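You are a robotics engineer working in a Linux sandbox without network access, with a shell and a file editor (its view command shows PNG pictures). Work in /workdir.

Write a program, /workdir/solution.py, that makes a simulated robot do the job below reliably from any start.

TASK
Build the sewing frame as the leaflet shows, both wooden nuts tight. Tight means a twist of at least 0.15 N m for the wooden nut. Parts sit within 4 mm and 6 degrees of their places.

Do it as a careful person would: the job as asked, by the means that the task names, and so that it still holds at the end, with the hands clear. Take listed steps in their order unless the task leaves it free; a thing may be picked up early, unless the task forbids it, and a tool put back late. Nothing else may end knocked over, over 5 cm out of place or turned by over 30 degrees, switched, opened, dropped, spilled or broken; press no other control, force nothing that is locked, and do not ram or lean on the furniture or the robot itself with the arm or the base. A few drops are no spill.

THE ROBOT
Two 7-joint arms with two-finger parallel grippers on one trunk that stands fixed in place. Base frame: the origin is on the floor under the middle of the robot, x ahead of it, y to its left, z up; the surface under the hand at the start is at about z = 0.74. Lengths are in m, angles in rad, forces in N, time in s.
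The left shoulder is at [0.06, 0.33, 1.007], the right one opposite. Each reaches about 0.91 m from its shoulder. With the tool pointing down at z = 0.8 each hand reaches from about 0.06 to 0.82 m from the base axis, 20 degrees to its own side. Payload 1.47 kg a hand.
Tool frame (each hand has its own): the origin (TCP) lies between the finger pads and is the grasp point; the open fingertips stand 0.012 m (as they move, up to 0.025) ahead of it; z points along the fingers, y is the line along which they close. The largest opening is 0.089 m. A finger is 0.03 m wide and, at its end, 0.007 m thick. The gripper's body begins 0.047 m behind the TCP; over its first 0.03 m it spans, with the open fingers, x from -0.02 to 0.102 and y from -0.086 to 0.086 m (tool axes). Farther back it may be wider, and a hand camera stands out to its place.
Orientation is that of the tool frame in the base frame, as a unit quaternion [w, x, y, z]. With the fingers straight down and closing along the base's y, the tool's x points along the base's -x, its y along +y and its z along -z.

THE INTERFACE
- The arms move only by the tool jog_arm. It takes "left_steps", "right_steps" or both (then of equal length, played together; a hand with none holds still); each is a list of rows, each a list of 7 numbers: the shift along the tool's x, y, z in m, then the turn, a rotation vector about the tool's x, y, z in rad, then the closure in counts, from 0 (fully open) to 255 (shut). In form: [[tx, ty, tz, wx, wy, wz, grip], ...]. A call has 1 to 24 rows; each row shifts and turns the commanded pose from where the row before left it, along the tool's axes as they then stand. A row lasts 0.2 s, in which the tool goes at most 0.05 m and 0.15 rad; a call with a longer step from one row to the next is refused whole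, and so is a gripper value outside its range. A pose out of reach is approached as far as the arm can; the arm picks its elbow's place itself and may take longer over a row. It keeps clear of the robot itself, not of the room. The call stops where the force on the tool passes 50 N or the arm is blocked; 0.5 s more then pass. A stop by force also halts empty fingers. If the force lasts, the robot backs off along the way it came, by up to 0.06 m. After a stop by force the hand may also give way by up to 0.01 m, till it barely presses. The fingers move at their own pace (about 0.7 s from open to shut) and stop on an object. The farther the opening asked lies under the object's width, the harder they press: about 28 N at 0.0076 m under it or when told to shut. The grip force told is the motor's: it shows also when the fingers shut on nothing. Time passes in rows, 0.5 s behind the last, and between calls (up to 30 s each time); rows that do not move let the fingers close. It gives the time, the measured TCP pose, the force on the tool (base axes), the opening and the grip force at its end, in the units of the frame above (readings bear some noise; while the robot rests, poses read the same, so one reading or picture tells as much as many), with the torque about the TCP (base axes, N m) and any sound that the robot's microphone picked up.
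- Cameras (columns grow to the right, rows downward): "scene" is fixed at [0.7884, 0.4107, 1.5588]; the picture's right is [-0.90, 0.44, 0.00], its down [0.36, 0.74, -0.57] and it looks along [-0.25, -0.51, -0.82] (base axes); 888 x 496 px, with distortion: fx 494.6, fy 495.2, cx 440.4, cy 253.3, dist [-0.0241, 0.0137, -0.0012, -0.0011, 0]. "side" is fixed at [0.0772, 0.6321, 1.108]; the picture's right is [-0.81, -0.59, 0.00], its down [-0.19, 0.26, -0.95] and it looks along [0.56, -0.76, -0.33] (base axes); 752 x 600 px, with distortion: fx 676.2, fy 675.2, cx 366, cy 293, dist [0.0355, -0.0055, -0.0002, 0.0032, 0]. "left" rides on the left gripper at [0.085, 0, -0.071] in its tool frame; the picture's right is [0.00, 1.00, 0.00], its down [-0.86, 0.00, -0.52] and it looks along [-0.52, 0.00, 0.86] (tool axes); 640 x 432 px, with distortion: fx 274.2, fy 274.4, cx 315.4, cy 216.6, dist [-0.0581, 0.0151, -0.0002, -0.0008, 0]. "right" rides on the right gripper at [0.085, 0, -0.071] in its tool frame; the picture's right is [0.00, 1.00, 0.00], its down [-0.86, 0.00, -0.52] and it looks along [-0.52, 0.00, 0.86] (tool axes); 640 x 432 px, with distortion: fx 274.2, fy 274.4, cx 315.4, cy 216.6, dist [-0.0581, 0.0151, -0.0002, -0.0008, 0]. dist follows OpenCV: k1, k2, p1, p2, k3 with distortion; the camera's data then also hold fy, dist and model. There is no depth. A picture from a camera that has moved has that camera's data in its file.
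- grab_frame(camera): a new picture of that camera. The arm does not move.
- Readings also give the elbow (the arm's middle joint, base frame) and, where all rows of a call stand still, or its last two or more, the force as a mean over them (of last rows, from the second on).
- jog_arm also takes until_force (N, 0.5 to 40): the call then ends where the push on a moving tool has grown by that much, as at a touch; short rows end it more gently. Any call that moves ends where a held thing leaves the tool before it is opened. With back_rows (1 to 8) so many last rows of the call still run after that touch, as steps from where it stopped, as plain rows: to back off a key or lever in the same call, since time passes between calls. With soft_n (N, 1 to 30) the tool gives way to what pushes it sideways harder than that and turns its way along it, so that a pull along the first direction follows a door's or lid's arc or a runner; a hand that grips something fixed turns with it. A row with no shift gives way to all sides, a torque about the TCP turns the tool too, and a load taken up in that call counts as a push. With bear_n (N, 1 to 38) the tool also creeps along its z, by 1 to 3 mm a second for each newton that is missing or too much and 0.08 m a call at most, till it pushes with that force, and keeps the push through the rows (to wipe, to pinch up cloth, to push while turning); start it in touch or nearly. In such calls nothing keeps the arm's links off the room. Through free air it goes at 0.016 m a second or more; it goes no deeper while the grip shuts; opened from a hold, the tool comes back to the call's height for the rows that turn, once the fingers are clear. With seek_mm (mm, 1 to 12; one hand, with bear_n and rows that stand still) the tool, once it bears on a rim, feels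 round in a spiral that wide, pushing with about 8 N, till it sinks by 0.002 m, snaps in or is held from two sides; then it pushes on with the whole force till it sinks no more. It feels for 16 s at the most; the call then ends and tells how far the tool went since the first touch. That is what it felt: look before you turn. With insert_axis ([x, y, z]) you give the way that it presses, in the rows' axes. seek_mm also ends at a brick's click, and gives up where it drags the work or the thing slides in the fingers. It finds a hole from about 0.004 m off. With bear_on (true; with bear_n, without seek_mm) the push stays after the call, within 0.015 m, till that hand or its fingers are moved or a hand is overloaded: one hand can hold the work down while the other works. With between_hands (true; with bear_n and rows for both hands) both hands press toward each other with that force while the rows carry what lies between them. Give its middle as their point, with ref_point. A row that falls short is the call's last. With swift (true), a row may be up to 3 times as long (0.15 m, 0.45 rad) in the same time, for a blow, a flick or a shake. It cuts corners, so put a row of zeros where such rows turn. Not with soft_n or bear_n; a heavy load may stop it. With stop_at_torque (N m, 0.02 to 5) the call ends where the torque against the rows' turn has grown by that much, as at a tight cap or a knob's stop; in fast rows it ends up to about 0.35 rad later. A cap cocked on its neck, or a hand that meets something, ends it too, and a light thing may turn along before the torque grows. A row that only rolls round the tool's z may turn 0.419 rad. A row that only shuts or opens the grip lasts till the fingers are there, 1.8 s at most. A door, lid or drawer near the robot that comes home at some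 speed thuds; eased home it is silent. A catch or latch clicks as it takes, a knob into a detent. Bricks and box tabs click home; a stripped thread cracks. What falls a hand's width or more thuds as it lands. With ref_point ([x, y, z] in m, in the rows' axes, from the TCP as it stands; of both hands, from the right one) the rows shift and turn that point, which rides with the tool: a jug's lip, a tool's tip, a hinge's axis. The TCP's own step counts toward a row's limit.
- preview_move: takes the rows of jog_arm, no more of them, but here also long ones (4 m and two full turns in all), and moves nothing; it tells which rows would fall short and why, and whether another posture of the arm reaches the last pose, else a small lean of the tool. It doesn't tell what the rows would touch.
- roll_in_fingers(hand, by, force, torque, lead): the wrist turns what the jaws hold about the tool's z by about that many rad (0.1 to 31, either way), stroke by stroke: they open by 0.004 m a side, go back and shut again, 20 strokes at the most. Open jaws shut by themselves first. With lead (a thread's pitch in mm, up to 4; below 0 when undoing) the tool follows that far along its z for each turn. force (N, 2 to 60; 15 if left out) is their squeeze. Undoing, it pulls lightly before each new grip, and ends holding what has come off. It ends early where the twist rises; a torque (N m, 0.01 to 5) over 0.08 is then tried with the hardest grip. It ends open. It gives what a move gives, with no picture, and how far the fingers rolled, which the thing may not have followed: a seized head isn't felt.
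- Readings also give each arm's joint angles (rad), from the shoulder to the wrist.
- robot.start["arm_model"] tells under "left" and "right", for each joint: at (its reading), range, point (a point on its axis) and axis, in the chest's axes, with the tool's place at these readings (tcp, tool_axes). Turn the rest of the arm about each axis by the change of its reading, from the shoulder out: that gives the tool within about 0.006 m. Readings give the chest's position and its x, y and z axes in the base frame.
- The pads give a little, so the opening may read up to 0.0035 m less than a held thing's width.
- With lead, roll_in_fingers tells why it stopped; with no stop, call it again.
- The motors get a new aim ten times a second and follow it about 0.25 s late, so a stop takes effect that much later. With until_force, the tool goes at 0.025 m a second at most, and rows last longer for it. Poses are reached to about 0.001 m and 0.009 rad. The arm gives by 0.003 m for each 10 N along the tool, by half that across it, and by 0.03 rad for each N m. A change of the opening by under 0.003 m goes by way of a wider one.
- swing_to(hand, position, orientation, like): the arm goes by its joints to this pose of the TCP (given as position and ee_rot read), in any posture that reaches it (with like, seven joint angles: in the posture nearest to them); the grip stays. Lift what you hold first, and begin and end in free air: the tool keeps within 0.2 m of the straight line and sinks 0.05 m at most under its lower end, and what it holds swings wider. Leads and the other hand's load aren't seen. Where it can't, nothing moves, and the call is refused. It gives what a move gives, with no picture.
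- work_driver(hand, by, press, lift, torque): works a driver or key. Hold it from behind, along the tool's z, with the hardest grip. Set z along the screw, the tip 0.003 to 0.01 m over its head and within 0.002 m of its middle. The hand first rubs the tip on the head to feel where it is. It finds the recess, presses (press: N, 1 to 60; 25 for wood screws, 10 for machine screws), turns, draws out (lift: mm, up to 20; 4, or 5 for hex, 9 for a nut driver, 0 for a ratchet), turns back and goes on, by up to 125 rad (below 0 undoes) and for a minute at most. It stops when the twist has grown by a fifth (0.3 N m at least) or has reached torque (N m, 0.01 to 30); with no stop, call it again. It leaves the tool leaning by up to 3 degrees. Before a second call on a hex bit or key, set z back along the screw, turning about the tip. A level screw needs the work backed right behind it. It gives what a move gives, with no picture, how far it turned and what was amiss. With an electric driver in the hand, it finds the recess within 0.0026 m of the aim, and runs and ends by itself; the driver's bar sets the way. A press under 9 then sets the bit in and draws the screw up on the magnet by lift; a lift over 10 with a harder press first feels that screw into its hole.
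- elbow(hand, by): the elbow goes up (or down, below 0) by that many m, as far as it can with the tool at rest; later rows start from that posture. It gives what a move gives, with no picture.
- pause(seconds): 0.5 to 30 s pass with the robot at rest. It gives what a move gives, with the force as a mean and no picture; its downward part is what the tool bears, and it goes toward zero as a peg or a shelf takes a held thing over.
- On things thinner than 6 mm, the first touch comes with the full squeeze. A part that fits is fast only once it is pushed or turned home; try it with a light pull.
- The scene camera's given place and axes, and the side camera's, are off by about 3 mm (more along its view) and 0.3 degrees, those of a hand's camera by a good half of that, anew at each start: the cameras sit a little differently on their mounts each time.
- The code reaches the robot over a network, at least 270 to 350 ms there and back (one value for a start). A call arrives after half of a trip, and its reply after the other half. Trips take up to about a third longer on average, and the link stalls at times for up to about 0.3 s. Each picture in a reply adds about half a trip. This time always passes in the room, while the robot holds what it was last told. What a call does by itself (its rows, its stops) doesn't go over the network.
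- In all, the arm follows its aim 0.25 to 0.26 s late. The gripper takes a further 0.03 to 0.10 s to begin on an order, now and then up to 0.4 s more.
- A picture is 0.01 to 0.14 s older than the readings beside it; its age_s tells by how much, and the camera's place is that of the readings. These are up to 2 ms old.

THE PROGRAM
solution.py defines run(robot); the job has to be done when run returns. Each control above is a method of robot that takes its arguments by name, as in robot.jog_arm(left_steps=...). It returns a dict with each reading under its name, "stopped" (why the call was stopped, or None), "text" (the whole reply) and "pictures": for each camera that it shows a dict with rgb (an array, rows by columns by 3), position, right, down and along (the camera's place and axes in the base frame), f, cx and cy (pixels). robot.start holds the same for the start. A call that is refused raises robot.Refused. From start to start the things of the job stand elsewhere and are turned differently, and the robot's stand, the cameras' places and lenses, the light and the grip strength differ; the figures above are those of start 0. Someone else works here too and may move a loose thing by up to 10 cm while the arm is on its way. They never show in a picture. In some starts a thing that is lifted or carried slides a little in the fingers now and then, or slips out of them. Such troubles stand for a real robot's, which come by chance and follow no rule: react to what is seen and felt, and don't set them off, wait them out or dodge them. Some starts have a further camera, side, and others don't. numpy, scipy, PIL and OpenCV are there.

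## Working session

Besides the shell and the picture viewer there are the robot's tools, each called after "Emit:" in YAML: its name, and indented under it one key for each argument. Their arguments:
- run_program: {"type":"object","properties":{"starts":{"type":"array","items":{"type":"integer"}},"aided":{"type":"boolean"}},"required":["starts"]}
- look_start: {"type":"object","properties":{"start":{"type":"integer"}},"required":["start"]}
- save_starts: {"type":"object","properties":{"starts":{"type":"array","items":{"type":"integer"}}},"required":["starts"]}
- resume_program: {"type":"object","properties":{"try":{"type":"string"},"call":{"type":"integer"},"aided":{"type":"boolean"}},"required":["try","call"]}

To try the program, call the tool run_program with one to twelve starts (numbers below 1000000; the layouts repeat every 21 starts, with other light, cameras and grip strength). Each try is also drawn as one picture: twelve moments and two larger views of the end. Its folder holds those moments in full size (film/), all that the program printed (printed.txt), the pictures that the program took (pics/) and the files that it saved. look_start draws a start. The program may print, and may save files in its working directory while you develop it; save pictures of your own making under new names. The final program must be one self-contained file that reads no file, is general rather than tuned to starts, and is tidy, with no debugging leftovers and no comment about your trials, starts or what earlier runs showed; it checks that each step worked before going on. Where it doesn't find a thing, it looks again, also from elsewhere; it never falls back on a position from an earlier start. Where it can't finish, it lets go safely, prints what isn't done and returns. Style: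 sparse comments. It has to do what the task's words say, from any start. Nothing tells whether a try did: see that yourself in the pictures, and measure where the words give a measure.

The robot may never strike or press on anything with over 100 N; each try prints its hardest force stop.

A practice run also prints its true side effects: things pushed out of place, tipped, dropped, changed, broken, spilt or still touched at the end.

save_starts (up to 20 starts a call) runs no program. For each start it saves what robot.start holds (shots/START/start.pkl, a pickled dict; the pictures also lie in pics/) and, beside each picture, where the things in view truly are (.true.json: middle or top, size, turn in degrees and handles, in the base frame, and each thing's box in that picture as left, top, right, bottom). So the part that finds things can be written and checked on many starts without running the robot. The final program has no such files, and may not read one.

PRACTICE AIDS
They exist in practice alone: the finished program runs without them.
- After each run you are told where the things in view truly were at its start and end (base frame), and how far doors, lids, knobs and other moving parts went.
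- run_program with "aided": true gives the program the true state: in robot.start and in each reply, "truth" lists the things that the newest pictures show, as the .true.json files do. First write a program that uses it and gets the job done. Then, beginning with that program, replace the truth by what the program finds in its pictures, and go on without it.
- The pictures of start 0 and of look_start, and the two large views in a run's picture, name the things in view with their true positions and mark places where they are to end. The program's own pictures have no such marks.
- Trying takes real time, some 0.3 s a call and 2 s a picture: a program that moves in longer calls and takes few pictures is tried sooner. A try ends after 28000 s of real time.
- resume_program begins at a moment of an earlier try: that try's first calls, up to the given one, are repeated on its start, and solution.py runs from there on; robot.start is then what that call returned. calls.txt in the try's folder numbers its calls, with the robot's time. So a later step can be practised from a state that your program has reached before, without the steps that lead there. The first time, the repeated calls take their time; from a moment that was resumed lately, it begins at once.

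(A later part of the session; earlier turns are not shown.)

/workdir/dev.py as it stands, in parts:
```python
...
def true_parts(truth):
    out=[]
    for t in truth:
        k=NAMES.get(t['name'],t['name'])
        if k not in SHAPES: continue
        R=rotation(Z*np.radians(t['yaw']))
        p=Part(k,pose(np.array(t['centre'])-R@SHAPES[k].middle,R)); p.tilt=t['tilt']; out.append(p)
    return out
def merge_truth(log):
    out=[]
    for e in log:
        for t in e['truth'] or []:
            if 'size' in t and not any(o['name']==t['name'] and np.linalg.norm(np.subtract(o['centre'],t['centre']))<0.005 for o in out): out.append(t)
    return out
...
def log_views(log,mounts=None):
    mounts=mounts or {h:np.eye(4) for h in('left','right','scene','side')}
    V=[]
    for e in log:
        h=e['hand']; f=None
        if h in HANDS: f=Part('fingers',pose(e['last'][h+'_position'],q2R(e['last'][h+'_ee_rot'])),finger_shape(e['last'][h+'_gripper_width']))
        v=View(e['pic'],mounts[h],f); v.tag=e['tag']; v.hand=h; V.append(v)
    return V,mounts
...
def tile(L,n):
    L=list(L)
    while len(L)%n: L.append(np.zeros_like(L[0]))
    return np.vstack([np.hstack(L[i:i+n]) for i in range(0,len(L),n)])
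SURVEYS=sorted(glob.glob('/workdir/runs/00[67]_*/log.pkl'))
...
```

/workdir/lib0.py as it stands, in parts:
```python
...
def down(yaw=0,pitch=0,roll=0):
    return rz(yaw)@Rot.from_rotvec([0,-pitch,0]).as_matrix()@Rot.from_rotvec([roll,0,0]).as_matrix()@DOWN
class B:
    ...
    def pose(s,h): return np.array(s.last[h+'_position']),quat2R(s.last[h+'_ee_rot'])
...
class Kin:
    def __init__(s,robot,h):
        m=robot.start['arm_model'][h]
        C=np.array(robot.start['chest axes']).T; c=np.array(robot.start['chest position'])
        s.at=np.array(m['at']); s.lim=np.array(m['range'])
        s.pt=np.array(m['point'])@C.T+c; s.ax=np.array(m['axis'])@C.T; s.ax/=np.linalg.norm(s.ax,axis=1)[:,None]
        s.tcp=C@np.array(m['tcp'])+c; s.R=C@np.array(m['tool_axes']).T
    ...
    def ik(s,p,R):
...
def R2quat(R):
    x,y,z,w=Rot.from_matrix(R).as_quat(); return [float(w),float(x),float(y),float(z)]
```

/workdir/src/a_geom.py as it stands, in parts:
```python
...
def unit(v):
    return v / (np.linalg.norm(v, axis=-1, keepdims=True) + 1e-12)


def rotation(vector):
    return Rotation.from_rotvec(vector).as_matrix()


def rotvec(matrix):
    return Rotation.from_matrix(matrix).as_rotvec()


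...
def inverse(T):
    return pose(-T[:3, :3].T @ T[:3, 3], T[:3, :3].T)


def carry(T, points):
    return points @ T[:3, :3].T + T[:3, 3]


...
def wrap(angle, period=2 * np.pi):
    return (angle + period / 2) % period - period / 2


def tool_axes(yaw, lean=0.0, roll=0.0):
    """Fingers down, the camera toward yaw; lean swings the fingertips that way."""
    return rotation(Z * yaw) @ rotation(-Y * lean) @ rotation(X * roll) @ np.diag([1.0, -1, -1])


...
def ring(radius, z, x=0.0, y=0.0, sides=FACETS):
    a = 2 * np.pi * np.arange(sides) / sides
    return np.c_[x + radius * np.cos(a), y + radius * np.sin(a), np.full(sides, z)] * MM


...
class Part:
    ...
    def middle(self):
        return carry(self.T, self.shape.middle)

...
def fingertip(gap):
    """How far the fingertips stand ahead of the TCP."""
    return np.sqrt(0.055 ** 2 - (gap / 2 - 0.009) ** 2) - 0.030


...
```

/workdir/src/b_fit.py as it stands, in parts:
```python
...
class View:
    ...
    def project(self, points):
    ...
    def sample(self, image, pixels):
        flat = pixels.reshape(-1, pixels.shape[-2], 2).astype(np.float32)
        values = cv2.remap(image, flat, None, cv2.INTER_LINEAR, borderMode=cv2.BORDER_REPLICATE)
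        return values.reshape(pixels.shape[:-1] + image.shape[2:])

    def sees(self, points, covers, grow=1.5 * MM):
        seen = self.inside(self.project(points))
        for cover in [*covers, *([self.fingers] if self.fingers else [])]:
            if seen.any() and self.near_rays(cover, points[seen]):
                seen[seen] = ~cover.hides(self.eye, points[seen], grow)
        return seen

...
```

View /workdir/start0/pics/000_scene.png

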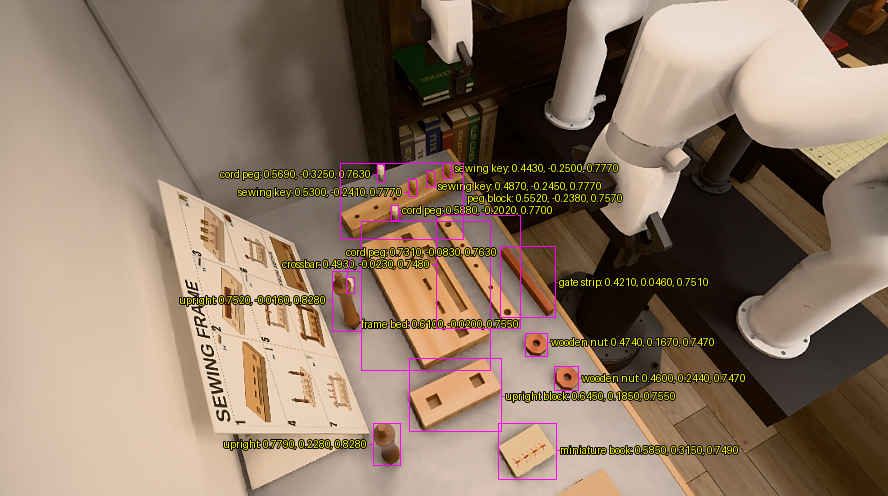

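```bash
cd /workdir && cat > exp4.py <<'EOF'
def run(robot):
    b=B(robot); h='left'; K=Kin(robot,h)
    print(np.round(K.pt,3).tolist(), K.lim.tolist(), K.at)
    p=np.array([0.5,0.1,0.9]);R=down(np.pi)
    e,q=K.ik(p,R)
    b.last=robot.swing_to(hand=h,position=list(p),orientation=R2quat(R),like=[float(x) for x in q])
    def show(tag):
        pp,RR=b.pose(h); print(tag,((pp-p)*1000).round(1),(Rot.from_matrix(RR@R.T).as_rotvec()*1000).round(0),b.last['left_force'],b.last['t'])
    def cam():
        c=robot.grab_frame(camera=h)['pictures'][h]
        print('cam',((np.array(c['position'])-R@[0.085,0,-0.071]-p)*1000).round(2),np.round(c['right'],5))
    def jog(tag,d,n=1,w=(0,0,0),z=0):
        b.last=robot.jog_arm(left_steps=[[float(x) for x in [*(R.T@np.array(d)/1000),*w,0]]]*n+[[0.]*7]*z); show(tag)
    show('swing'); cam()
    for i in range(2): b.last=robot.pause(seconds=0.5); show('pause')
    cam()
    for i in range(3): jog('zero',[0,0,0])
    for i in range(6): jog('x+.5',[.5,0,0])
    cam()
    for i in range(4): jog('y+1',[0,1,0])
    for i in range(4): jog('y-1',[0,-1,0])
    for i in range(2):
        jog('z-60',[0,0,-20],3); b.last=robot.pause(seconds=0.5); show('pause'); jog('z+60',[0,0,20],3); b.last=robot.pause(seconds=0.5); show('pause')
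    for i in range(2):
        jog('z-20 slow',[0,0,-4],5); jog('z+20 slow',[0,0,4],5)
    for i in range(2):
        jog('x+120',[40,0,0],3,z=2); jog('x-120',[-40,0,0],3,z=2)
    cam()
    print(b.last['text'][:900])
EOF
cat lib0.py exp4.py > solution.py
```

```text
(no output)
```

Emit:
run_program:
  starts: [0]
  aided: true

```text
start 0: the program ran to its end; ended at 55 s after 40 calls; force stops 0; side effects: none; picture: runs/008_start0/film.png
truly, at the start (base frame, m): frame bed middle [0.61, -0.02, 0.755], turned -89.0 degrees; upright middle [0.752, -0.016, 0.828], turned -149.0 degrees; upright middle [0.779, 0.228, 0.828], turned 9.0 degrees; crossbar middle [0.493, -0.023, 0.748], turned -88.0 degrees; gate strip middle [0.421, 0.046, 0.751], turned 93.0 degrees; sewing key middle [0.443, -0.25, 0.777], turned -84.0 degrees; cord peg middle [0.731, -0.083, 0.763], turned -124.0 degrees; sewing key middle [0.487, -0.245, 0.777], turned -84.0 degrees; cord peg middle [0.569, -0.325, 0.763], turned -122.0 degrees; sewing key middle [0.53, -0.241, 0.777], turned -84.0 degrees; cord peg middle [0.588, -0.202, 0.77], turned 84.0 degrees; wooden nut middle [0.474, 0.167, 0.747], turned -144.0 degrees; wooden nut middle [0.46, 0.244, 0.747], turned 35.0 degrees; peg block middle [0.552, -0.238, 0.757], turned -84.0 degrees; upright block middle [0.645, 0.185, 0.755], turned -90.0 degrees; miniature book middle [0.585, 0.315, 0.749], turned -87.0 degrees
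truly, at the end (base frame, m): frame bed middle [0.61, -0.02, 0.755], turned -89.0 degrees; upright middle [0.752, -0.016, 0.828], turned -149.0 degrees; upright middle [0.779, 0.228, 0.828], turned 9.0 degrees; crossbar middle [0.493, -0.023, 0.748], turned -88.0 degrees; gate strip middle [0.421, 0.046, 0.751], turned 93.0 degrees; sewing key middle [0.443, -0.25, 0.777], turned -84.0 degrees; cord peg middle [0.731, -0.083, 0.763], turned -124.0 degrees; sewing key middle [0.487, -0.245, 0.777], turned -84.0 degrees; cord peg middle [0.569, -0.325, 0.763], turned -122.0 degrees; sewing key middle [0.53, -0.241, 0.777], turned -84.0 degrees; cord peg middle [0.588, -0.202, 0.77], turned 84.0 degrees; wooden nut middle [0.474, 0.167, 0.747], turned -144.0 degrees; wooden nut middle [0.46, 0.244, 0.747], turned 35.0 degrees; upright block middle [0.645, 0.185, 0.755], turned -90.0 degrees; miniature book middle [0.585, 0.315, 0.749], turned -87.0 degrees; peg block middle [0.552, -0.238, 0.757], turned -84.0 degrees
4] 16.2
x+.5 [ 2.  -0.3  0.3] [ 0.  4. -6.] [0.5, -0.3, 0.7] 17.2
x+.5 [3.5 0.1 0.2] [ 0.  4. -6.] [-0.9, 0.1, 0.2] 18.3
cam [3.5 0.  1. ] [-4.6e-03 -1.0e+00  3.0e-04]
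y+1 [3.4 0.1 0.1] [ 0.  4. -6.] [0.3, -0.2, -0.1] 19.9
y+1 [2.9 1.8 0.1] [ 0.  4. -6.] [-0.2, -0.2, 0.4] 21.0
y+1 [3.5 2.6 0.5] [ 0.  4. -6.] [-0.3, 0.3, 0.5] 22.1
y+1 [3.  4.1 0.2] [ 0.  4. -4.] [-0.8, -0.5, 0.2] 23.2
y-1 [2.6 3.  0.2] [ 0.  4. -6.] [0.4, -0.2, 0.6] 24.3
y-1 [3.5 2.5 0.4] [ 0.  4. -6.] [1.2, -0.9, -0.4] 25.4
y-1 [2.8 1.7 0.3] [ 0.  4. -6.] [-0.5, -0.2, 0.5] 26.5
y-1 [3.4 0.  0.4] [ 0.  4. -6.] [0.7, -0.4, 0.0] 27.5
z-60 [  3.5  -0.8 -59.5] [ 0.  4. -6.] [0.7, -0.2, 0.2] 29.0
pause [  3.1  -0.8 -59.6] [ 0.  4. -6.] [-0.5, -0.1, 0.2] 30.4
z+60 [ 2.8 -0.7 -0.4] [ 0.  4. -6.] [-0.1, -0.1, 0.7] 31.9
pause [ 2.8 -0.8 -0.7] [ 0.  4. -6.] [0.1, -0.7, 0.0] 33.3
z-60 [  3.7   0.2 -60.6] [ 0.  6. -6.] [0.4, 0.4, 0.2] 34.9
pause [  3.6   0.3 -60.5] [ 0.  4. -6.] [-0.6, 0.3, 0.0] 36.2
z+60 [ 3.  -0.3 -1. ] [ 0.  4. -4.] [0.2, -0.7, -1.3] 37.7
pause [ 3.2 -0.4 -0.3] [ 0.  4. -6.] [-0.2, -0.6, -1.0] 39.1
z-20 slow [  2.8  -0.3 -20. ] [ 0.  6. -6.] [0.3, -0.1, -0.4] 41.1
z+20 slow [ 3.  -0.3  0.3] [ 0.  4. -6.] [0.3, 0.7, -0.6] 43.0
z-20 slow [  2.7   0.  -20.1] [ 0.  6. -6.] [-0.3, -0.4, 0.2] 44.8
z+20 slow [ 3.  -0.1  0.3] [ 0.  4. -6.] [-0.1, -0.5, -0.2] 46.7
x+120 [123.2  -0.6  -0.2] [-2.  2.  2.] [-0.3, 0.6, -1.1] 48.6
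x-120 [ 3.1 -0.2 -0.7] [-2.  2.  2.] [-0.6, 0.3, -0.8] 50.5
x+120 [123.6  -1.5  -0.7] [-2.  2.  2.] [1.2, 0.3, 0.6] 52.3
x-120 [ 2.3  0.5 -1.1] [-2.  2.  2.] [-0.8, -0.7, -0.3] 54.2
cam [ 2.5  0.8 -0.4] [ 0.0014 -1.      0.0011]
t: 54.2
left_position: [0.5023, 0.1005, 0.8989]
left_ee_rot: [0.001, 1.0, 0.001, -0.001]
left_force: [-0.8, -0.7, -0.3]
left_mean force: [-0.61, -0.14, 0.02]
left_moment: [0.03, 0.03, -0.03]
left_gripper_width: 0.0889
left_grip_force: 0.1
left_joint angles: [0.457, 0.169, 0.021, 2.039, -0.002, 0.935, 0.482]
left_elbow: [0.1512, 0.2846, 1.2873]
right_position: [0.4482, -0.2564, 1.0261]
right_ee_rot: [0.0, 0.001, 1.0, 0.0]
right_force: [-0.2, 0.4, 0.2]
right_mean force: [0.21, 0.17, 0.27]
right_moment: [0.0, 0.0, -0.01]
right_gripper_width: 0.0886
right_grip_force: 0.1
right_joint angles: [1.642, -0.822, -1.052, 2.108, -0.691, 1.536, -2.34]
right_elbow: [0.1207, -0.5221, 1.2254]
left joints allow a turn about the tool's z of: [3.491, -2.618]
chest position: [-0.0001, -0.0001, 1.0071]
chest axes: [[1.0, 0.0, 0.0], [0.0, 1.0, 0.0], [0.0, 0.0, 1.0]]
```

```bash
cd /workdir && head -22 runs/008_start0/printed.txt
```

```text
[[0.06, 0.33, 1.007], [0.06, 0.33, 1.007], [0.003, 0.377, 1.291], [0.049, 0.355, 1.304], [0.364, 0.2, 1.308], [0.364, 0.2, 1.308], [0.432, 0.166, 1.211]] [[-3.05433, 3.05433], [-2.02458, 2.05949], [-3.05433, 3.05433], [-0.05236, 3.15905], [-3.05433, 3.05433], [-1.65806, 3.10669], [-3.05433, 3.05433]] [ 0.69255 -0.25447 -0.24225  2.02685 -0.06178  1.36258 -2.67105]
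swing [0. 0. 0.] [ 0.  4. -4.] [-0.5, 0.8, 0.2] 4.6
cam [-0.2 -0.4  0.7] [-4.2e-03 -1.0e+00  3.0e-04]
pause [-0.1  0.   0.1] [ 0.  4. -6.] [0.0, -0.2, -0.1] 6.5
pause [-0.1  0.   0.1] [ 0.  4. -6.] [-1.1, 0.2, -0.7] 7.9
cam [-0.1 -0.5  0.7] [-4.4e-03 -1.0e+00  3.0e-04]
zero [-0.1  0.   0.1] [ 0.  4. -6.] [-0.1, 0.4, 0.1] 9.5
zero [-0.1  0.   0.1] [ 0.  4. -6.] [-0.3, 0.5, 0.3] 10.7
zero [-0.1  0.   0.1] [ 0.  4. -6.] [0.6, 0.2, -0.3] 11.8
x+.5 [-0.1  0.   0.1] [ 0.  4. -6.] [1.1, -0.6, 0.0] 12.9
x+.5 [1.3 0.3 0.2] [ 0.  4. -6.] [0.2, -0.6, 0.0] 13.9
x+.5 [1.2 0.2 0.2] [ 0.  4. -6.] [-0.5, -0.3, -0.1] 15.1
x+.5 [ 2.1 -0.3  0.3] [ 0.  4. -6.] [-0.3, 0.6, 0.4] 16.2
x+.5 [ 2.  -0.3  0.3] [ 0.  4. -6.] [0.5, -0.3, 0.7] 17.2
x+.5 [3.5 0.1 0.2] [ 0.  4. -6.] [-0.9, 0.1, 0.2] 18.3
cam [3.5 0.  1. ] [-4.6e-03 -1.0e+00  3.0e-04]
y+1 [3.4 0.1 0.1] [ 0.  4. -6.] [0.3, -0.2, -0.1] 19.9
y+1 [2.9 1.8 0.1] [ 0.  4. -6.] [-0.2, -0.2, 0.4] 21.0
y+1 [3.5 2.6 0.5] [ 0.  4. -6.] [-0.3, 0.3, 0.5] 22.1
y+1 [3.  4.1 0.2] [ 0.  4. -4.] [-0.8, -0.5, 0.2] 23.2
y-1 [2.6 3.  0.2] [ 0.  4. -6.] [0.4, -0.2, 0.6] 24.3
y-1 [3.5 2.5 0.4] [ 0.  4. -6.] [1.2, -0.9, -0.4] 25.4
```

```bash
cd /workdir
cat > src/d_arm.py <<'EOF'


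# ---------------------------------------------------------------- arms, free room and paths

def way_poses(ways):
    """A way point is x, y, z, the tool's tilt about x and y, and the yaw toward its camera."""
    ways = np.reshape(ways, (-1, 6))
    T = np.tile(np.eye(4), (len(ways), 1, 1))
    T[:, :3, :3] = rotation(ways[:, 3:] * [1, 1, 0]) @ rotation(ways[:, 3:] * Z) @ np.diag([1.0, -1, -1])
    T[:, :3, 3] = ways[:, :3]
    return T


def hand_balls(gap):
    tip, half = fingertip(gap) / MM, gap / 2 / MM
    balls = [(90, 0, -78, 20), (62, 0, -100, 17), (-47, 0, -97, 27), (0, 0, -120, 47), (0, 0, -175, 48)]
    for s in (-1, 1):
        balls += [(x, s * (half + 3.5 + z / 12), tip - z, 4 + z / 20) for x in (-11, 0, 11) for z in (4, 14, 26)]
        balls += [(0, s * (half + 7), tip - 42, 16), (0, s * (half + 24), tip - 60, 18), (0, s * 22, -80, 33)]
    return np.array(balls) * MM


def part_balls(part, T):
    size = part.shape.size
    long = size.argmax()
    radius = np.linalg.norm(np.delete(size, long)) / 2
    span = max(size[long] / 2 - radius / 2, 0)
    along = np.linspace(-span, span, 2 + int(1.2 * span / radius))
    centres = carry(T, part.shape.middle + along[:, None] * np.eye(3)[long])
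    return np.c_[centres, np.full(len(along), radius)]


def block_of(part):
    if part.kind == "leaflet":
        return part.T @ pose((0, 0.04, 0.105), rotation(X * 0.945)), np.array([0.22, 0.175, 0.06])
    return part.T @ pose(part.shape.middle), part.shape.size / 2


def block_between(low, high):
    return pose(np.add(low, high) / 2), np.subtract(high, low) / 2


def clearance(centres, radii, blocks):
    """Free room between each set of balls and each block."""
    points = np.ascontiguousarray(centres.reshape(-1, 3).T, np.float32)
    room = np.empty((len(centres), len(blocks)))
    for k, (T, half) in enumerate(blocks):
        back = inverse(T).astype(np.float32)
        out = np.maximum(np.abs(back[:3, :3] @ points + back[:3, 3:]) - half[:, None].astype(np.float32), 0)
        room[:, k] = (np.sqrt((out * out).sum(0)).reshape(len(centres), -1) - radii).min(1)
    return room


class Arm:
    """Kinematics of an arm that keeps its elbow up, and the search for its paths."""
    LINKS = np.array([(1, 3, 0.0, 75), (1, 3, 0.25, 80), (1, 3, 0.5, 75), (1, 3, 1.0, 90), (3, 5, 0.3, 80),
                      (3, 5, 0.55, 70), (3, 5, 0.8, 60), (3, 5, 1.0, 65), (5, 6, 0.7, 60)])

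    def __init__(self, name, start):
        model = start["arm_model"][name]
        chest = pose(start["chest position"], np.array(start["chest axes"]).T)
        self.rest, self.limits = np.array(model["at"]), np.array(model["range"])
        self.pivots = carry(chest, np.array(model["point"]))
        self.axes = unit(np.array(model["axis"]) @ chest[:3, :3].T)
        self.tool = chest @ pose(model["tcp"], np.array(model["tool_axes"]).T)
        self.shoulder = self.pivots[1]
        self.span = np.linalg.norm(self.pivots[[1, 5]] - self.pivots[3], axis=1).sum()

    def chain(self, q):
        R, shift, pivots, axes = np.tile(np.eye(3), (len(q), 1, 1)), 0, [], []
        for i in range(7):
            pivots.append(R @ self.pivots[i] + shift)
            axes.append(R @ self.axes[i])
            R = R @ rotation((q[:, i] - self.rest[i])[:, None] * self.axes[i])
            shift = pivots[-1] - R @ self.pivots[i]
        return R @ self.tool[:3, 3] + shift, R @ self.tool[:3, :3], np.stack(pivots, 1), np.stack(axes, 1)

    def bearing(self, points):
        return np.arctan2(points[..., 1] - self.shoulder[1], points[..., 0] - self.shoulder[0])

    def ways(self, poses):
        z, x = poses[:, :3, 2], poses[:, :3, 0]
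        tilt = unit(np.cross(z, Z)) * np.arccos(np.clip(-z[:, 2:], -1, 1))
        x = Rotation.from_rotvec(-tilt).apply(x)
        bearing = self.bearing(poses[:, :3, 3] - 0.2 * z)
        return np.c_[poses[:, :3, 3], tilt[:, :2], bearing + wrap(np.arctan2(x[:, 1], x[:, 0]) - bearing)]

    def joints(self, poses):
        bearing = self.bearing(poses[:, :3, 3] - 0.2 * poses[:, :3, 2])
        q = np.tile([0, 0.1, 0, 1.6, 0, 1.2, 0], (len(poses), 1))
        q[:, 0], q[:, 6] = bearing * self.axes[0, 2], self.ways(poses)[:, 5] - bearing
        q[:, 6] *= -self.axes[6] @ self.tool[:3, 2]
        miss, busy = np.ones(len(q)), np.arange(len(q))
        for _ in range(14):
            tcp, R, pivots, axes = self.chain(q[busy])
            error = np.c_[poses[busy, :3, 3] - tcp, 0.3 * rotvec(poses[busy, :3, :3] @ R.transpose(0, 2, 1))]
            miss[busy] = np.linalg.norm(error, axis=1)
            J = np.concatenate([np.cross(axes, tcp[:, None] - pivots), 0.3 * axes], 2)
            J[:, 2] = 0
            step = (J @ np.linalg.solve(J.transpose(0, 2, 1) @ J + 1e-4 * np.eye(6), error[..., None]))[..., 0]
            q[busy] += step / np.maximum(1, 2 * np.abs(step).max(1, keepdims=True))
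            busy = busy[miss[busy] > 2 * MM]
            if not len(busy):
                break
        return q, miss

    def link_balls(self, pivots):
        a, b = self.LINKS[:, :2].astype(int).T
        return pivots[:, a] + (pivots[:, b] - pivots[:, a]) * self.LINKS[:, 2:3], self.LINKS[:, 3] * MM

    def judge(self, poses, balls, blocks):
        """For each pose the joints' strain (100 or more where it can't be held) and the room to each block."""
        q, miss = self.joints(poses)
        pivots = self.chain(q)[2]
        wrist = pivots[:, 5] - self.shoulder
        reach, out = np.linalg.norm(wrist, axis=1), np.linalg.norm(wrist[:, :2], axis=1)
        slack = np.minimum(q - self.limits[:, 0], self.limits[:, 1] - q).min(1)
        used = np.stack([(reach - self.span + 0.05) / 0.044, (0.24 - reach) / 0.07, (0.16 - out) / 0.09,
                         (0.35 - slack) / 0.27, (np.abs(q[:, 6]) - 1.5) / 1.1, (0.55 - q[:, 5]) / 0.35,
                         (np.abs(q[:, 4]) - 0.9) / 0.6])
        excess = np.maximum(used.max(0) - 1, 0) + np.maximum(miss / (3 * MM) - 1, 0) / 10
        strain = (np.clip(used, 0, 1) ** 2).sum(0) + 100 * (excess > 0) + 100 * excess
        centres, radii = self.link_balls(pivots)
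        hand = (poses[:, :3, :3] @ balls[:, :3].T).transpose(0, 2, 1) + poses[:, None, :3, 3]
        return strain, clearance(np.concatenate([hand, centres], 1), np.r_[balls[:, 3], radii], blocks)

    def trace(self, paths, count):
        """Evenly spaced way points along each path of corners."""
        legs = np.diff(paths, axis=1)
        marks = np.cumsum(np.linalg.norm(legs * [1, 1, 1, 0.25, 0.25, 0.12], axis=-1) + 1e-6, 1)
        ways = [[np.interp(np.linspace(0, m[-1], count), np.r_[0, m], column) for column in path.T]
                for path, m in zip(paths, marks)]
        return np.transpose(ways, (0, 2, 1)), marks[:, -1]

    def price(self, paths, count, balls, blocks):
        ways, length = self.trace(paths, count)
        strain, room = self.judge(way_poses(ways), balls, blocks)
        strain, room = strain.reshape(-1, count), room.min(1).reshape(-1, count)
        gone = np.linspace(0, 1, count) * length[:, None]
        need = np.minimum(np.minimum(room[:, :1] + 0.2 * gone, room[:, -1:] + 0.2 * gone[:, ::-1]) - 1.5 * MM, 0.014)
        strain = np.where(gone < 0.08, np.minimum(strain, np.where(strain[:, :1] >= 100, 1, np.inf)), strain)
        faults = (room < need) * (1 + 30 * (need - room)) + (strain >= 100) * strain / 100
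        discomfort = 6 * np.exp(-np.maximum(room, 0) / 0.018) + 0.7 * np.minimum(strain, 2)
        return length * (1 + discomfort.mean(1)) + 10 * faults.any(1) + 20 * faults.mean(1), ways, room

    def path(self, start, goal, balls, blocks, random):
        """Poses, one for each row, from start to goal; None where no free path is found."""
        a, b = self.ways(np.array([start, goal]))
        top = max(a[2], b[2])
        paths = [[a, a + (b - a) * t + np.r_[0, 0, up * (top - a[2]) + h, 0, 0, 0],
                  b + (a - b) * t + np.r_[0, 0, up * (top - b[2]) + h, 0, 0, 0], b]
                 for t, up, h in [(0.3, 0, 0)] + [(t, 1, h) for t in (0, 0.2) for h in (0, 0.04, 0.09, 0.15, 0.22)]]
        paths, spread = np.array(paths), np.array([0.08, 0.08, 0.06, 0.25, 0.25, 0.3])
        count = 12 + int(np.linalg.norm(b[:3] - a[:3]) / 0.025) + int(abs(b[5] - a[5]) / 0.2)
        for attempt in range(12):
            prices = self.price(paths, count, balls, blocks)[0]
            best = paths[np.argsort(prices)[:5]]
            price, ways, room = self.price(best[:1], 4 * count, balls, blocks)
            length = self.trace(best[:1], 2)[1][0]
            if price[0] < 10 and (attempt > 2 or price[0] < 1.7 * length + 0.25):
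                return self.rows(ways[0], room[0])
            count += 6 * (prices.min() < 10 <= price[0])
            paths = np.repeat(best, 8, 0)
            noise = random.normal(size=(40, 2, 6)) + random.normal(size=(40, 1, 6))
            paths[:, 1:3] += noise * spread * random.choice([0.15, 0.4, 1.0], (40, 1, 1))
            paths[::8] = best
        return None

    @staticmethod
    def rows(ways, room):
        steps = np.diff(ways, axis=0)
        turn = np.linalg.norm(steps[:, 3:5], axis=1) + np.abs(steps[:, 5])
        shift = np.linalg.norm(steps[:, :3], axis=1)
        effort = np.maximum(np.maximum(shift / 0.04, turn / 0.13), (shift + 0.1 * turn) / np.maximum(room[1:], 0.015))
        marks = np.r_[0, np.cumsum(effort + 1e-6)]
        ends = np.linspace(0, marks[-1], int(marks[-1]) + 2)[1:]
        return way_poses(np.transpose([np.interp(ends, marks, column) for column in ways.T]))
EOF
cat > t2.py <<'EOF'
from dev import *
import time
st=pickle.load(open('shots/0/start.pkl','rb'))
A=Arm('left',st)
T=way_poses([[0.5,0.1,0.9,0,0,0],[0.5,0.1,0.9,0,0,1],[0.7,0,0.8,0,-0.4,0],[0.3,0.3,0.8,0,0.3,0],[0.9,0,0.8,0,0,0]])
print(A.ways(T).round(3)); q,m=A.joints(T); print(q.round(3),m.round(4))
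P=true_parts(merge_truth(pickle.load(open(SURVEYS[0],'rb'))))
blocks=[block_of(p) for p in P]
print([p.kind for p in P])
s,r=A.judge(T,hand_balls(.03),blocks); print(s,r.min(1))
rng=np.random.default_rng(0)
T=way_poses(rng.normal(size=(2000,6))*[.1,.1,.05,.2,.2,.6]+[.5,.1,.9,0,0,0])
t=time.time(); q,m=A.joints(T); print(time.time()-t,(m<.002).mean()); s,r=A.judge(T,hand_balls(.03),blocks); print(time.time()-t,(s<100).mean())
t=time.time(); p=A.path(way_poses([.46,.24,.82,0,0,0])[0],way_poses([.75,-.05,.97,0,-.3,0])[0],hand_balls(.03),blocks,rng); print(time.time()-t); print(A.ways(p).round(3))
l=[p for p in P if p.kind=='leaflet'][0]; print(l.T.round(3)); T,h=block_of(l); print(carry(inverse(T),carry(l.T,l.shape.corners)).round(3),h)
EOF
python t2.py
```

```text
[[ 0.5  0.1  0.9  0.  -0.  -0. ]
 [ 0.5  0.1  0.9  0.  -0.   1. ]
 [ 0.7  0.   0.8  0.  -0.4  0. ]
 [ 0.3  0.3  0.8  0.   0.3  0. ]
 [ 0.9  0.   0.8  0.  -0.   0. ]]
[[ 0.481  0.161  0.     2.045  0.     0.935  0.482]
 [ 0.481  0.161  0.     2.045  0.     0.935  1.482]
 [ 0.509  0.837  0.     1.423 -0.366  0.559  0.789]
 [ 0.101 -0.205  0.     2.777  0.039  0.869  0.072]
 [ 0.374  1.13   0.     0.782 -0.     1.166  0.374]] [0.     0.     0.0001 0.0005 0.1664]
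['bed', 'upright', 'upright', 'crossbar', 'strip', 'key', 'peg', 'key', 'peg', 'key', 'peg', 'nut', 'nut', 'peg block', 'upright block', 'book']
[  0.           0.           0.           0.         645.34431537] [ 0.10959775  0.10715235 -0.02        0.08889291  0.04834707]
0.1292109489440918 0.9655
0.3045384883880615 0.952
2.00125789642334Traceback (most recent call last):
  File "/workdir/t2.py", line 14, in <module>
    t=time.time(); p=A.path(way_poses([.46,.24,.82,0,0,0])[0],way_poses([.75,-.05,.97,0,-.3,0])[0],hand_balls(.03),blocks,rng); print(time.time()-t); print(A.ways(p).round(3))
                                                                                                                                                            ~~~~~~^^^
  File "/workdir/src/d_arm.py", line 82, in ways
    z, x = poses[:, :3, 2], poses[:, :3, 0]
           ~~~~~^^^^^^^^^^
TypeError: 'NoneType' object is not subscriptable
```

```bash
cd /workdir && sed -i 's/\[.75,-.05,.97,0,-.3,0\]/[.7,-.0,.97,0,-.4,0]/; /^l=\[p/d' t2.py && cat >> t2.py <<'EOF'
l=Part('leaflet',np.eye(4)); T,h=block_of(l); print(carry(inverse(T),carry(l.T,l.shape.corners)).round(3),h)
EOF
python t2.py | tail -32; python - <<'EOF'
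import pickle
l=pickle.load(open('/workdir/runs/006_start42/log.pkl','rb'))
print([ (t['name'],t.get('centre'),t.get('size')) for t in l[0]['truth']])
print(l[0]['truth'][0])
EOF
```

```text
 [ 0.5  0.1  0.9  0.  -0.   1. ]
 [ 0.7  0.   0.8  0.  -0.4  0. ]
 [ 0.3  0.3  0.8  0.   0.3  0. ]
 [ 0.9  0.   0.8  0.  -0.   0. ]]
[[ 0.481  0.161  0.     2.045  0.     0.935  0.482]
 [ 0.481  0.161  0.     2.045  0.     0.935  1.482]
 [ 0.509  0.837  0.     1.423 -0.366  0.559  0.789]
 [ 0.101 -0.205  0.     2.777  0.039  0.869  0.072]
 [ 0.374  1.13   0.     0.782 -0.     1.166  0.374]] [0.     0.     0.0001 0.0005 0.1664]
['bed', 'upright', 'upright', 'crossbar', 'strip', 'key', 'peg', 'key', 'peg', 'key', 'peg', 'nut', 'nut', 'peg block', 'upright block', 'book']
[  0.           0.           0.           0.         645.34431537] [ 0.10959775  0.10715235 -0.02        0.08889291  0.04834707]
0.16175341606140137 0.9655
0.35741448402404785 0.952
0.05700516700744629
[[ 0.484  0.216  0.835  0.    -0.041 -0.   ]
 [ 0.509  0.191  0.85   0.    -0.081  0.   ]
 [ 0.533  0.167  0.866  0.    -0.122 -0.   ]
 [ 0.558  0.142  0.881  0.    -0.163  0.   ]
 [ 0.582  0.118  0.896  0.    -0.204  0.   ]
 [ 0.607  0.093  0.912  0.    -0.244  0.   ]
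 [ 0.631  0.069  0.927  0.    -0.285  0.   ]
 [ 0.655  0.045  0.942  0.    -0.326  0.   ]
 [ 0.68   0.02   0.957  0.    -0.366  0.   ]
 [ 0.7   -0.     0.97   0.    -0.4    0.   ]]
[[ 0.21  -0.052 -0.107]
 [-0.21  -0.052 -0.107]
 [-0.21  -0.165  0.049]
 [ 0.21  -0.165  0.049]
 [ 0.21   0.163  0.048]
 [-0.21   0.163  0.048]
 [-0.21   0.16   0.051]
 [ 0.21   0.16   0.051]] [0.22  0.175 0.06 ]
[('frame bed', [0.61, -0.019, 0.755], [0.28, 0.13, 0.03]), ('upright', [0.752, -0.016, 0.828], [0.03, 0.03, 0.176]), ('upright', [0.779, 0.229, 0.828], [0.03, 0.03, 0.176]), ('crossbar', [0.493, -0.023, 0.748], [0.274, 0.03, 0.016]), ('gate strip', [0.421, 0.046, 0.751], [0.16, 0.014, 0.022]), ('sewing key', [0.443, -0.25, 0.777], [0.026, 0.005, 0.038]), ('cord peg', [0.731, -0.083, 0.763], [0.016, 0.016, 0.046]), ('sewing key', [0.487, -0.245, 0.777], [0.026, 0.005, 0.038]), ('cord peg', [0.569, -0.325, 0.763], [0.016, 0.016, 0.046]), ('sewing key', [0.53, -0.24, 0.777], [0.026, 0.005, 0.038]), ('cord peg', [0.588, -0.202, 0.77], [0.016, 0.016, 0.046]), ('wooden nut', [0.474, 0.167, 0.747], [0.04, 0.038, 0.014]), ('wooden nut', [0.46, 0.244, 0.747], [0.04, 0.038, 0.014]), ('peg block', [0.552, -0.238, 0.757], [0.052, 0.27, 0.034]), ('upright block', [0.645, 0.185, 0.755], [0.06, 0.14, 0.03]), ('miniature book', [0.585, 0.315, 0.749], [0.052, 0.074, 0.018])]
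{'name': 'frame bed', 'centre': [0.61, -0.019, 0.755], 'size': [0.28, 0.13, 0.03], 'yaw': -89.0, 'tilt': 0, 'foot_top_z': [0.74, 0.77]}
```

```bash
cd /workdir && cat > t3.py <<'EOF'
from dev import *
L=[]
for f in SURVEYS:
    log=pickle.load(open(f,'rb'))
    e=[e for e in log if e['tag']=='near' and e['hand']=='right'][0]
    L.append(cv2.resize(e['pic']['rgb'][:,:,::-1],None,fx=.62,fy=.62,interpolation=cv2.INTER_AREA))
cv2.imwrite('v/a.png',tile(L[:20],4))
EOF
python t3.py
```

```text
(no output)
```

View /workdir/v/a.png

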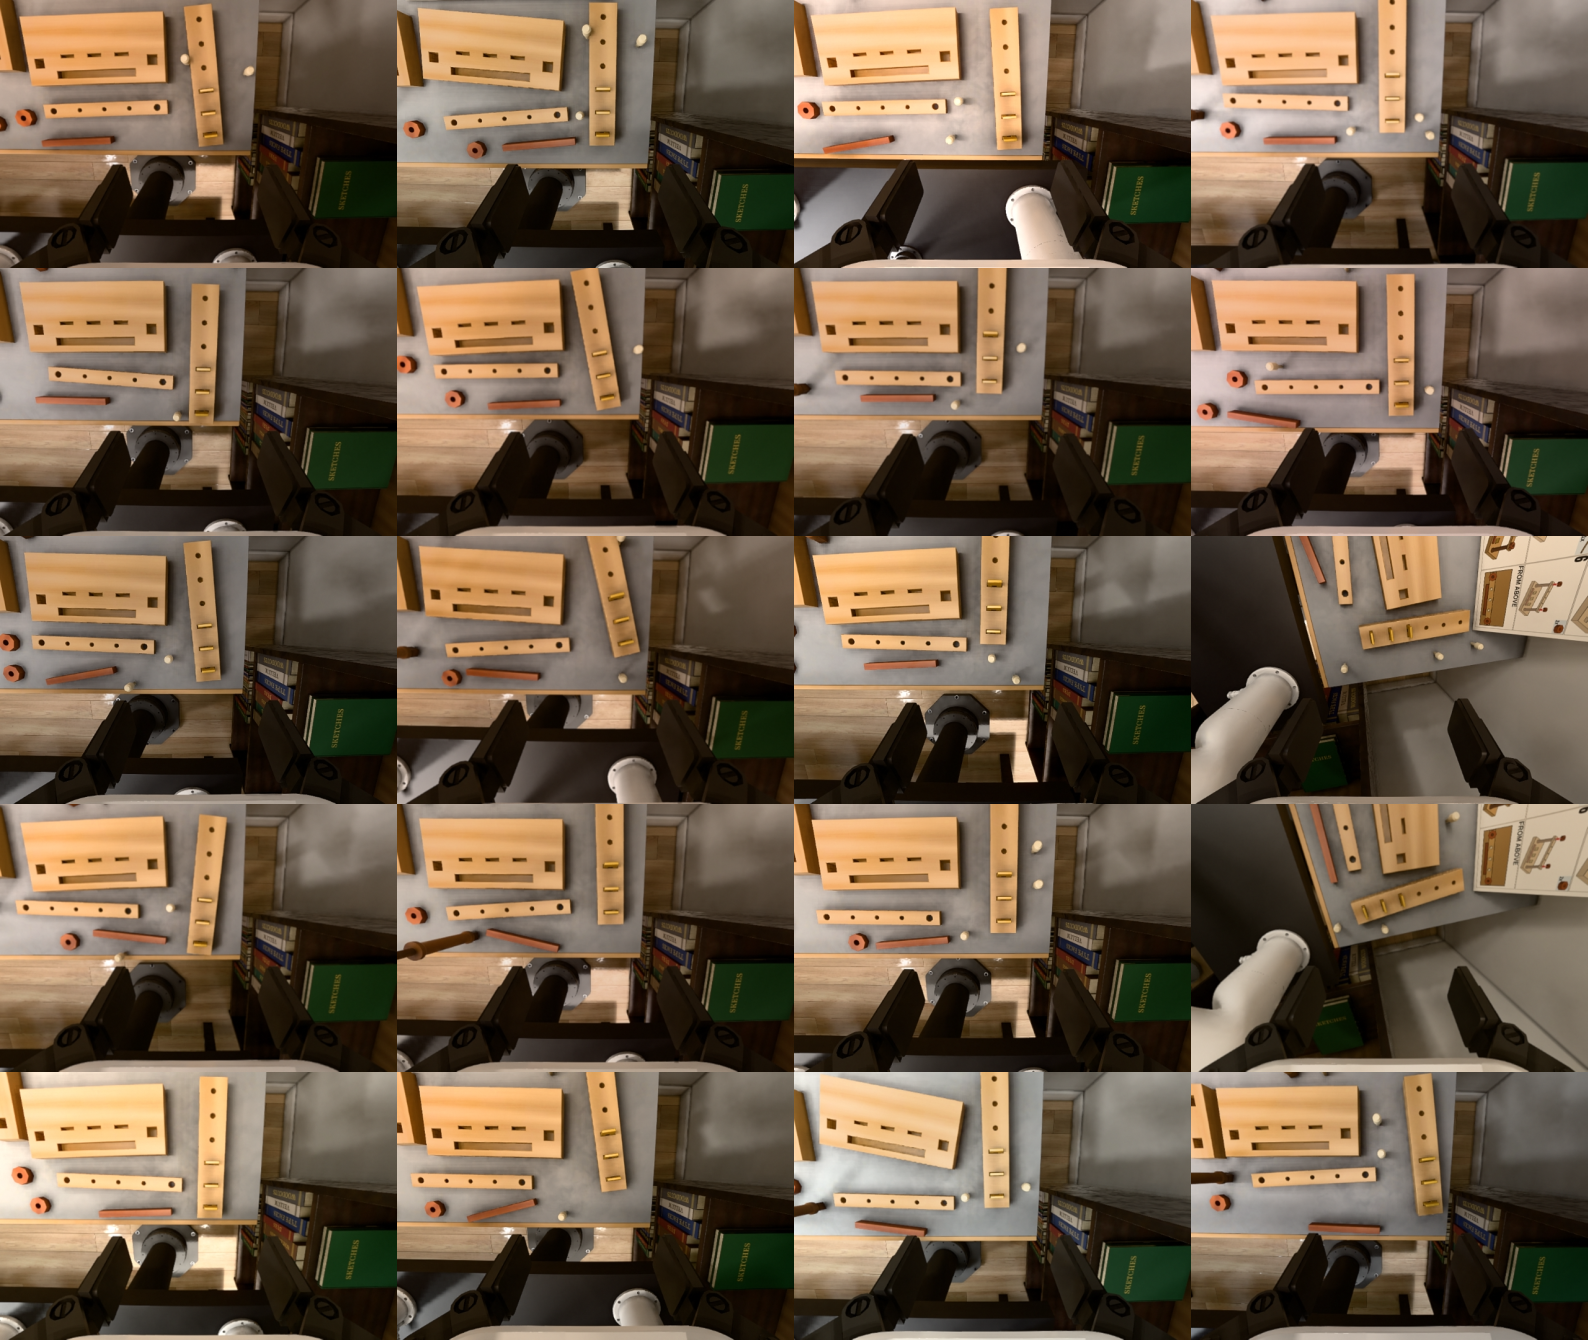

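```bash
cd /workdir && cat > t4.py <<'EOF'
from dev import *
import collections
S=collections.defaultdict(list)
def feat(c): c=c+8; return np.stack([np.log(c[...,0]/c[...,1]),np.log(c[...,1]/c[...,2]),np.log(c[...,1])],-1)
for f in SURVEYS:
    log=pickle.load(open(f,'rb')); V,M=log_views(log); P=true_parts(merge_truth(log))
    bed=P[[p.kind for p in P].index('bed')]
    g=np.array([[x,y,TABLE] for x in np.arange(-.2,.13,.01) for y in np.arange(-.28,.28,.01)])+[*bed.middle[:2],0]
    for v in V:
        if v.tag=='start' and v.hand!='scene': continue
        ok=v.sees(g,P,.004)
        if ok.sum()<30: continue
        t=feat(v.sample(v.rgb,v.project(g[ok]))); tab=np.median(t,0)
        cam='scene' if v.hand=='scene' else 'hand'
        S[cam,'tableabs'].append(tab[None]); S[cam,'table'].append(t-tab)
        for p in P:
            if p.tilt>10: continue
            loc={'peg':[[0,0,z] for z in(32,36,40)],'upright':[[0,0,z] for z in range(40,130,10)],'nut':ring(13,14)/MM,'key':[[x,0,33] for x in (-8,0,8)],'strip':[[x,0,20] for x in range(-70,71,10)],
                 'bed':[[x,y,30] for x in range(-120,121,30) for y in (10,40)],'crossbar':[[x,0,16] for x in(-85,-27,27,85)],'book':[[x,y,18] for x in (-18,18) for y in(-25,0,25)],
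                 'peg block':[[x,y,34] for x in(-15,15) for y in(0,44,88)],'upright block':[[x,y,30] for x in(-20,20) for y in(-40,0,40)]}[p.kind]
            pts=carry(p.T,np.array(loc)*MM); ok=v.sees(pts,[q for q in P if q is not p])
            if ok.any(): S[cam,p.kind].append(np.median(feat(v.sample(v.rgb,v.project(pts[ok]))),0)[None]-tab)
for k in sorted(S):
    a=np.vstack(S[k]); print(k,len(a),*[np.percentile(a[:,i],[2,15,50,85,98]).round(2) for i in range(3)])
EOF
python t4.py
```

```text
Traceback (most recent call last):
  File "/workdir/t4.py", line 18, in <module>
    loc={'peg':[[0,0,z] for z in(32,36,40)],'upright':[[0,0,z] for z in range(40,130,10)],'nut':ring(13,14)/MM,'key':[[x,0,33] for x in (-8,0,8)],'strip':[[x,0,20] for x in range(-70,71,10)],
        ~~~~~~~~~~~~~~~~~~~~~~~~~~~~~~~~~~~~~~~~~~~~~~~~~~~~~~~~~~~~~~~~~~~~~~~~~~~~~~~~~~~~~~~~~~~~~~~~~~~~~~~~~~~~~~~~~~~~~~~~~~~~~~~~~~~~~~~~~~~~~~~~~~~~~~~~~~~~~~~~~~~~~~~~~~~~~~~~~~~~~~~
KeyError: 'leaflet'
```

```bash
cd /workdir && sed -i "s/if p.tilt>10: continue/if p.tilt>10 or p.kind=='leaflet': continue/" t4.py && python t4.py; python - <<'EOF'
from dev import *
for f in SURVEYS:
    log=pickle.load(open(f,'rb')); T=merge_truth(log)
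    print(f[-16:-8],[(t['name'],t['centre'],t['yaw']) for t in T if 'leaf' in t['name'] or 'book' in t['name']])
EOF
```

```text
('hand', 'bed') 84 [0.1  0.18 0.21 0.22 0.23] [0.24 0.28 0.35 0.42 0.44] [0.01 0.08 0.2  0.3  0.34]
('hand', 'book') 42 [0.04 0.08 0.09 0.1  0.11] [0.17 0.2  0.23 0.25 0.26] [0.25 0.36 0.42 0.5  0.55]
('hand', 'crossbar') 84 [0.06 0.16 0.19 0.2  0.21] [0.2  0.25 0.33 0.39 0.43] [0.01 0.14 0.25 0.34 0.43]
('hand', 'key') 202 [0.11 0.17 0.24 0.34 0.4 ] [0.27 0.56 1.12 1.88 2.23] [-0.57 -0.47 -0.19  0.28  0.4 ]
('hand', 'nut') 127 [0.32 0.37 0.42 0.51 0.57] [0.13 0.19 0.28 0.46 0.67] [-0.51 -0.21 -0.05  0.09  0.17]
('hand', 'peg') 160 [-0.03  0.04  0.06  0.08  0.11] [0.09 0.13 0.16 0.21 0.27] [-0.02  0.23  0.38  0.51  0.59]
('hand', 'peg block') 76 [0.15 0.19 0.21 0.25 0.26] [0.28 0.33 0.41 0.59 0.65] [-0.21 -0.11  0.09  0.19  0.24]
('hand', 'strip') 76 [0.39 0.44 0.55 0.6  0.64] [0.22 0.29 0.51 0.79 0.91] [-0.71 -0.62 -0.47 -0.24 -0.06]
('hand', 'table') 55143 [-0.03 -0.02  0.    0.02  0.1 ] [-0.03 -0.01  0.    0.03  0.14] [-0.76 -0.29  0.    0.24  0.38]
('hand', 'tableabs') 84 [0.02 0.05 0.08 0.11 0.14] [0.02 0.04 0.07 0.1  0.12] [4.62 4.76 4.89 5.04 5.21]
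('hand', 'upright') 82 [0.21 0.29 0.41 0.48 0.51] [0.19 0.36 0.79 1.11 1.18] [-1.29 -1.2  -0.93 -0.48 -0.12]
('hand', 'upright block') 73 [0.08 0.15 0.18 0.21 0.23] [0.21 0.23 0.29 0.34 0.39] [0.18 0.27 0.33 0.41 0.46]
('scene', 'bed') 21 [0.18 0.21 0.23 0.24 0.26] [0.31 0.38 0.41 0.53 0.59] [0.1  0.16 0.24 0.34 0.38]
('scene', 'book') 21 [0.03 0.07 0.09 0.1  0.16] [0.11 0.18 0.24 0.25 0.44] [0.04 0.35 0.47 0.57 0.69]
('scene', 'crossbar') 21 [0.18 0.19 0.21 0.22 0.23] [0.32 0.35 0.42 0.46 0.58] [0.08 0.13 0.24 0.32 0.4 ]
('scene', 'key') 63 [0.07 0.13 0.2  0.25 0.33] [0.11 0.29 0.61 1.26 1.52] [-0.96 -0.47 -0.24  0.1   0.48]
('scene', 'nut') 41 [0.13 0.38 0.53 0.57 0.6 ] [0.07 0.22 0.62 0.72 0.9 ] [-0.45 -0.34 -0.14 -0.03  0.21]
('scene', 'peg') 63 [-0.    0.04  0.06  0.09  0.14] [-0.    0.14  0.17  0.24  0.41] [-0.48 -0.07  0.28  0.51  0.61]
('scene', 'peg block') 21 [0.17 0.19 0.23 0.25 0.25] [0.29 0.33 0.52 0.6  0.7 ] [-1.26 -0.15 -0.05  0.16  0.27]
('scene', 'strip') 21 [0.18 0.37 0.6  0.64 0.69] [0.13 0.27 0.79 1.08 1.16] [-1.19 -0.72 -0.52 -0.35 -0.21]
('scene', 'table') 14800 [-0.03 -0.02  0.    0.03  0.24] [-0.03 -0.01  0.    0.04  0.41] [-1.05 -0.31  0.    0.24  0.39]
('scene', 'tableabs') 21 [0.03 0.05 0.08 0.12 0.17] [0.02 0.04 0.07 0.11 0.16] [4.35 4.62 4.75 4.96 5.04]
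('scene', 'upright') 41 [0.01 0.4  0.44 0.48 0.51] [0.01 0.78 0.97 1.19 1.35] [-1.28 -1.03 -0.85 -0.61  0.41]
('scene', 'upright block') 21 [0.14 0.19 0.21 0.22 0.22] [0.25 0.31 0.38 0.42 0.44] [0.16 0.29 0.35 0.48 0.59]
_start42 [('miniature book', [0.585, 0.315, 0.749], -87.0)]
_start43 [('miniature book', [0.585, 0.265, 0.749], -87.0), ('frame leaflet', [0.84, -0.104, 0.873], -90.0)]
_start44 [('frame leaflet', [0.685, -0.018, 0.873], -90.0), ('miniature book', [0.385, 0.315, 0.749], -87.0)]
_start45 [('miniature book', [0.685, 0.215, 0.749], -87.0)]
_start46 [('miniature book', [0.585, 0.315, 0.749], -87.0)]
_start47 [('notebook', [0.356, -0.665, 0.764], 0.0), ('miniature book', [0.635, 0.265, 0.749], -87.0)]
_start48 [('miniature book', [0.635, 0.265, 0.749], -87.0)]
_start49 [('miniature book', [0.585, 0.265, 0.749], -87.0), ('frame leaflet', [0.888, -0.026, 0.873], -93.0)]
_start50 [('miniature book', [0.585, 0.215, 0.749], -87.0), ('frame leaflet', [0.887, -0.066, 0.873], -87.0)]
_start51 [('miniature book', [0.485, 0.315, 0.749], -87.0)]
_start52 [('miniature book', [0.685, 0.315, 0.749], -87.0)]
_start53 [('miniature book', [0.385, 0.315, 0.749], -87.0)]
_start54 [('notebook', [0.406, -0.665, 0.764], 0.0), ('miniature book', [0.685, 0.265, 0.749], -87.0)]
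_start55 [('miniature book', [0.585, 0.315, 0.749], -87.0)]
_start56 [('miniature book', [0.635, 0.315, 0.749], -87.0)]
_start57 [('miniature book', [0.385, 0.315, 0.749], -87.0)]
_start58 [('miniature book', [0.585, 0.315, 0.749], -87.0)]
_start59 [('miniature book', [0.485, 0.315, 0.749], -87.0)]
_start60 [('miniature book', [0.585, 0.265, 0.749], -87.0), ('frame leaflet', [0.875, -0.043, 0.873], -88.0)]
_start61 [('miniature book', [0.635, 0.265, 0.749], -87.0)]
_start62 [('miniature book', [0.485, 0.315, 0.749], -87.0), ('frame leaflet', [0.794, -0.03, 0.873], -90.0)]
```

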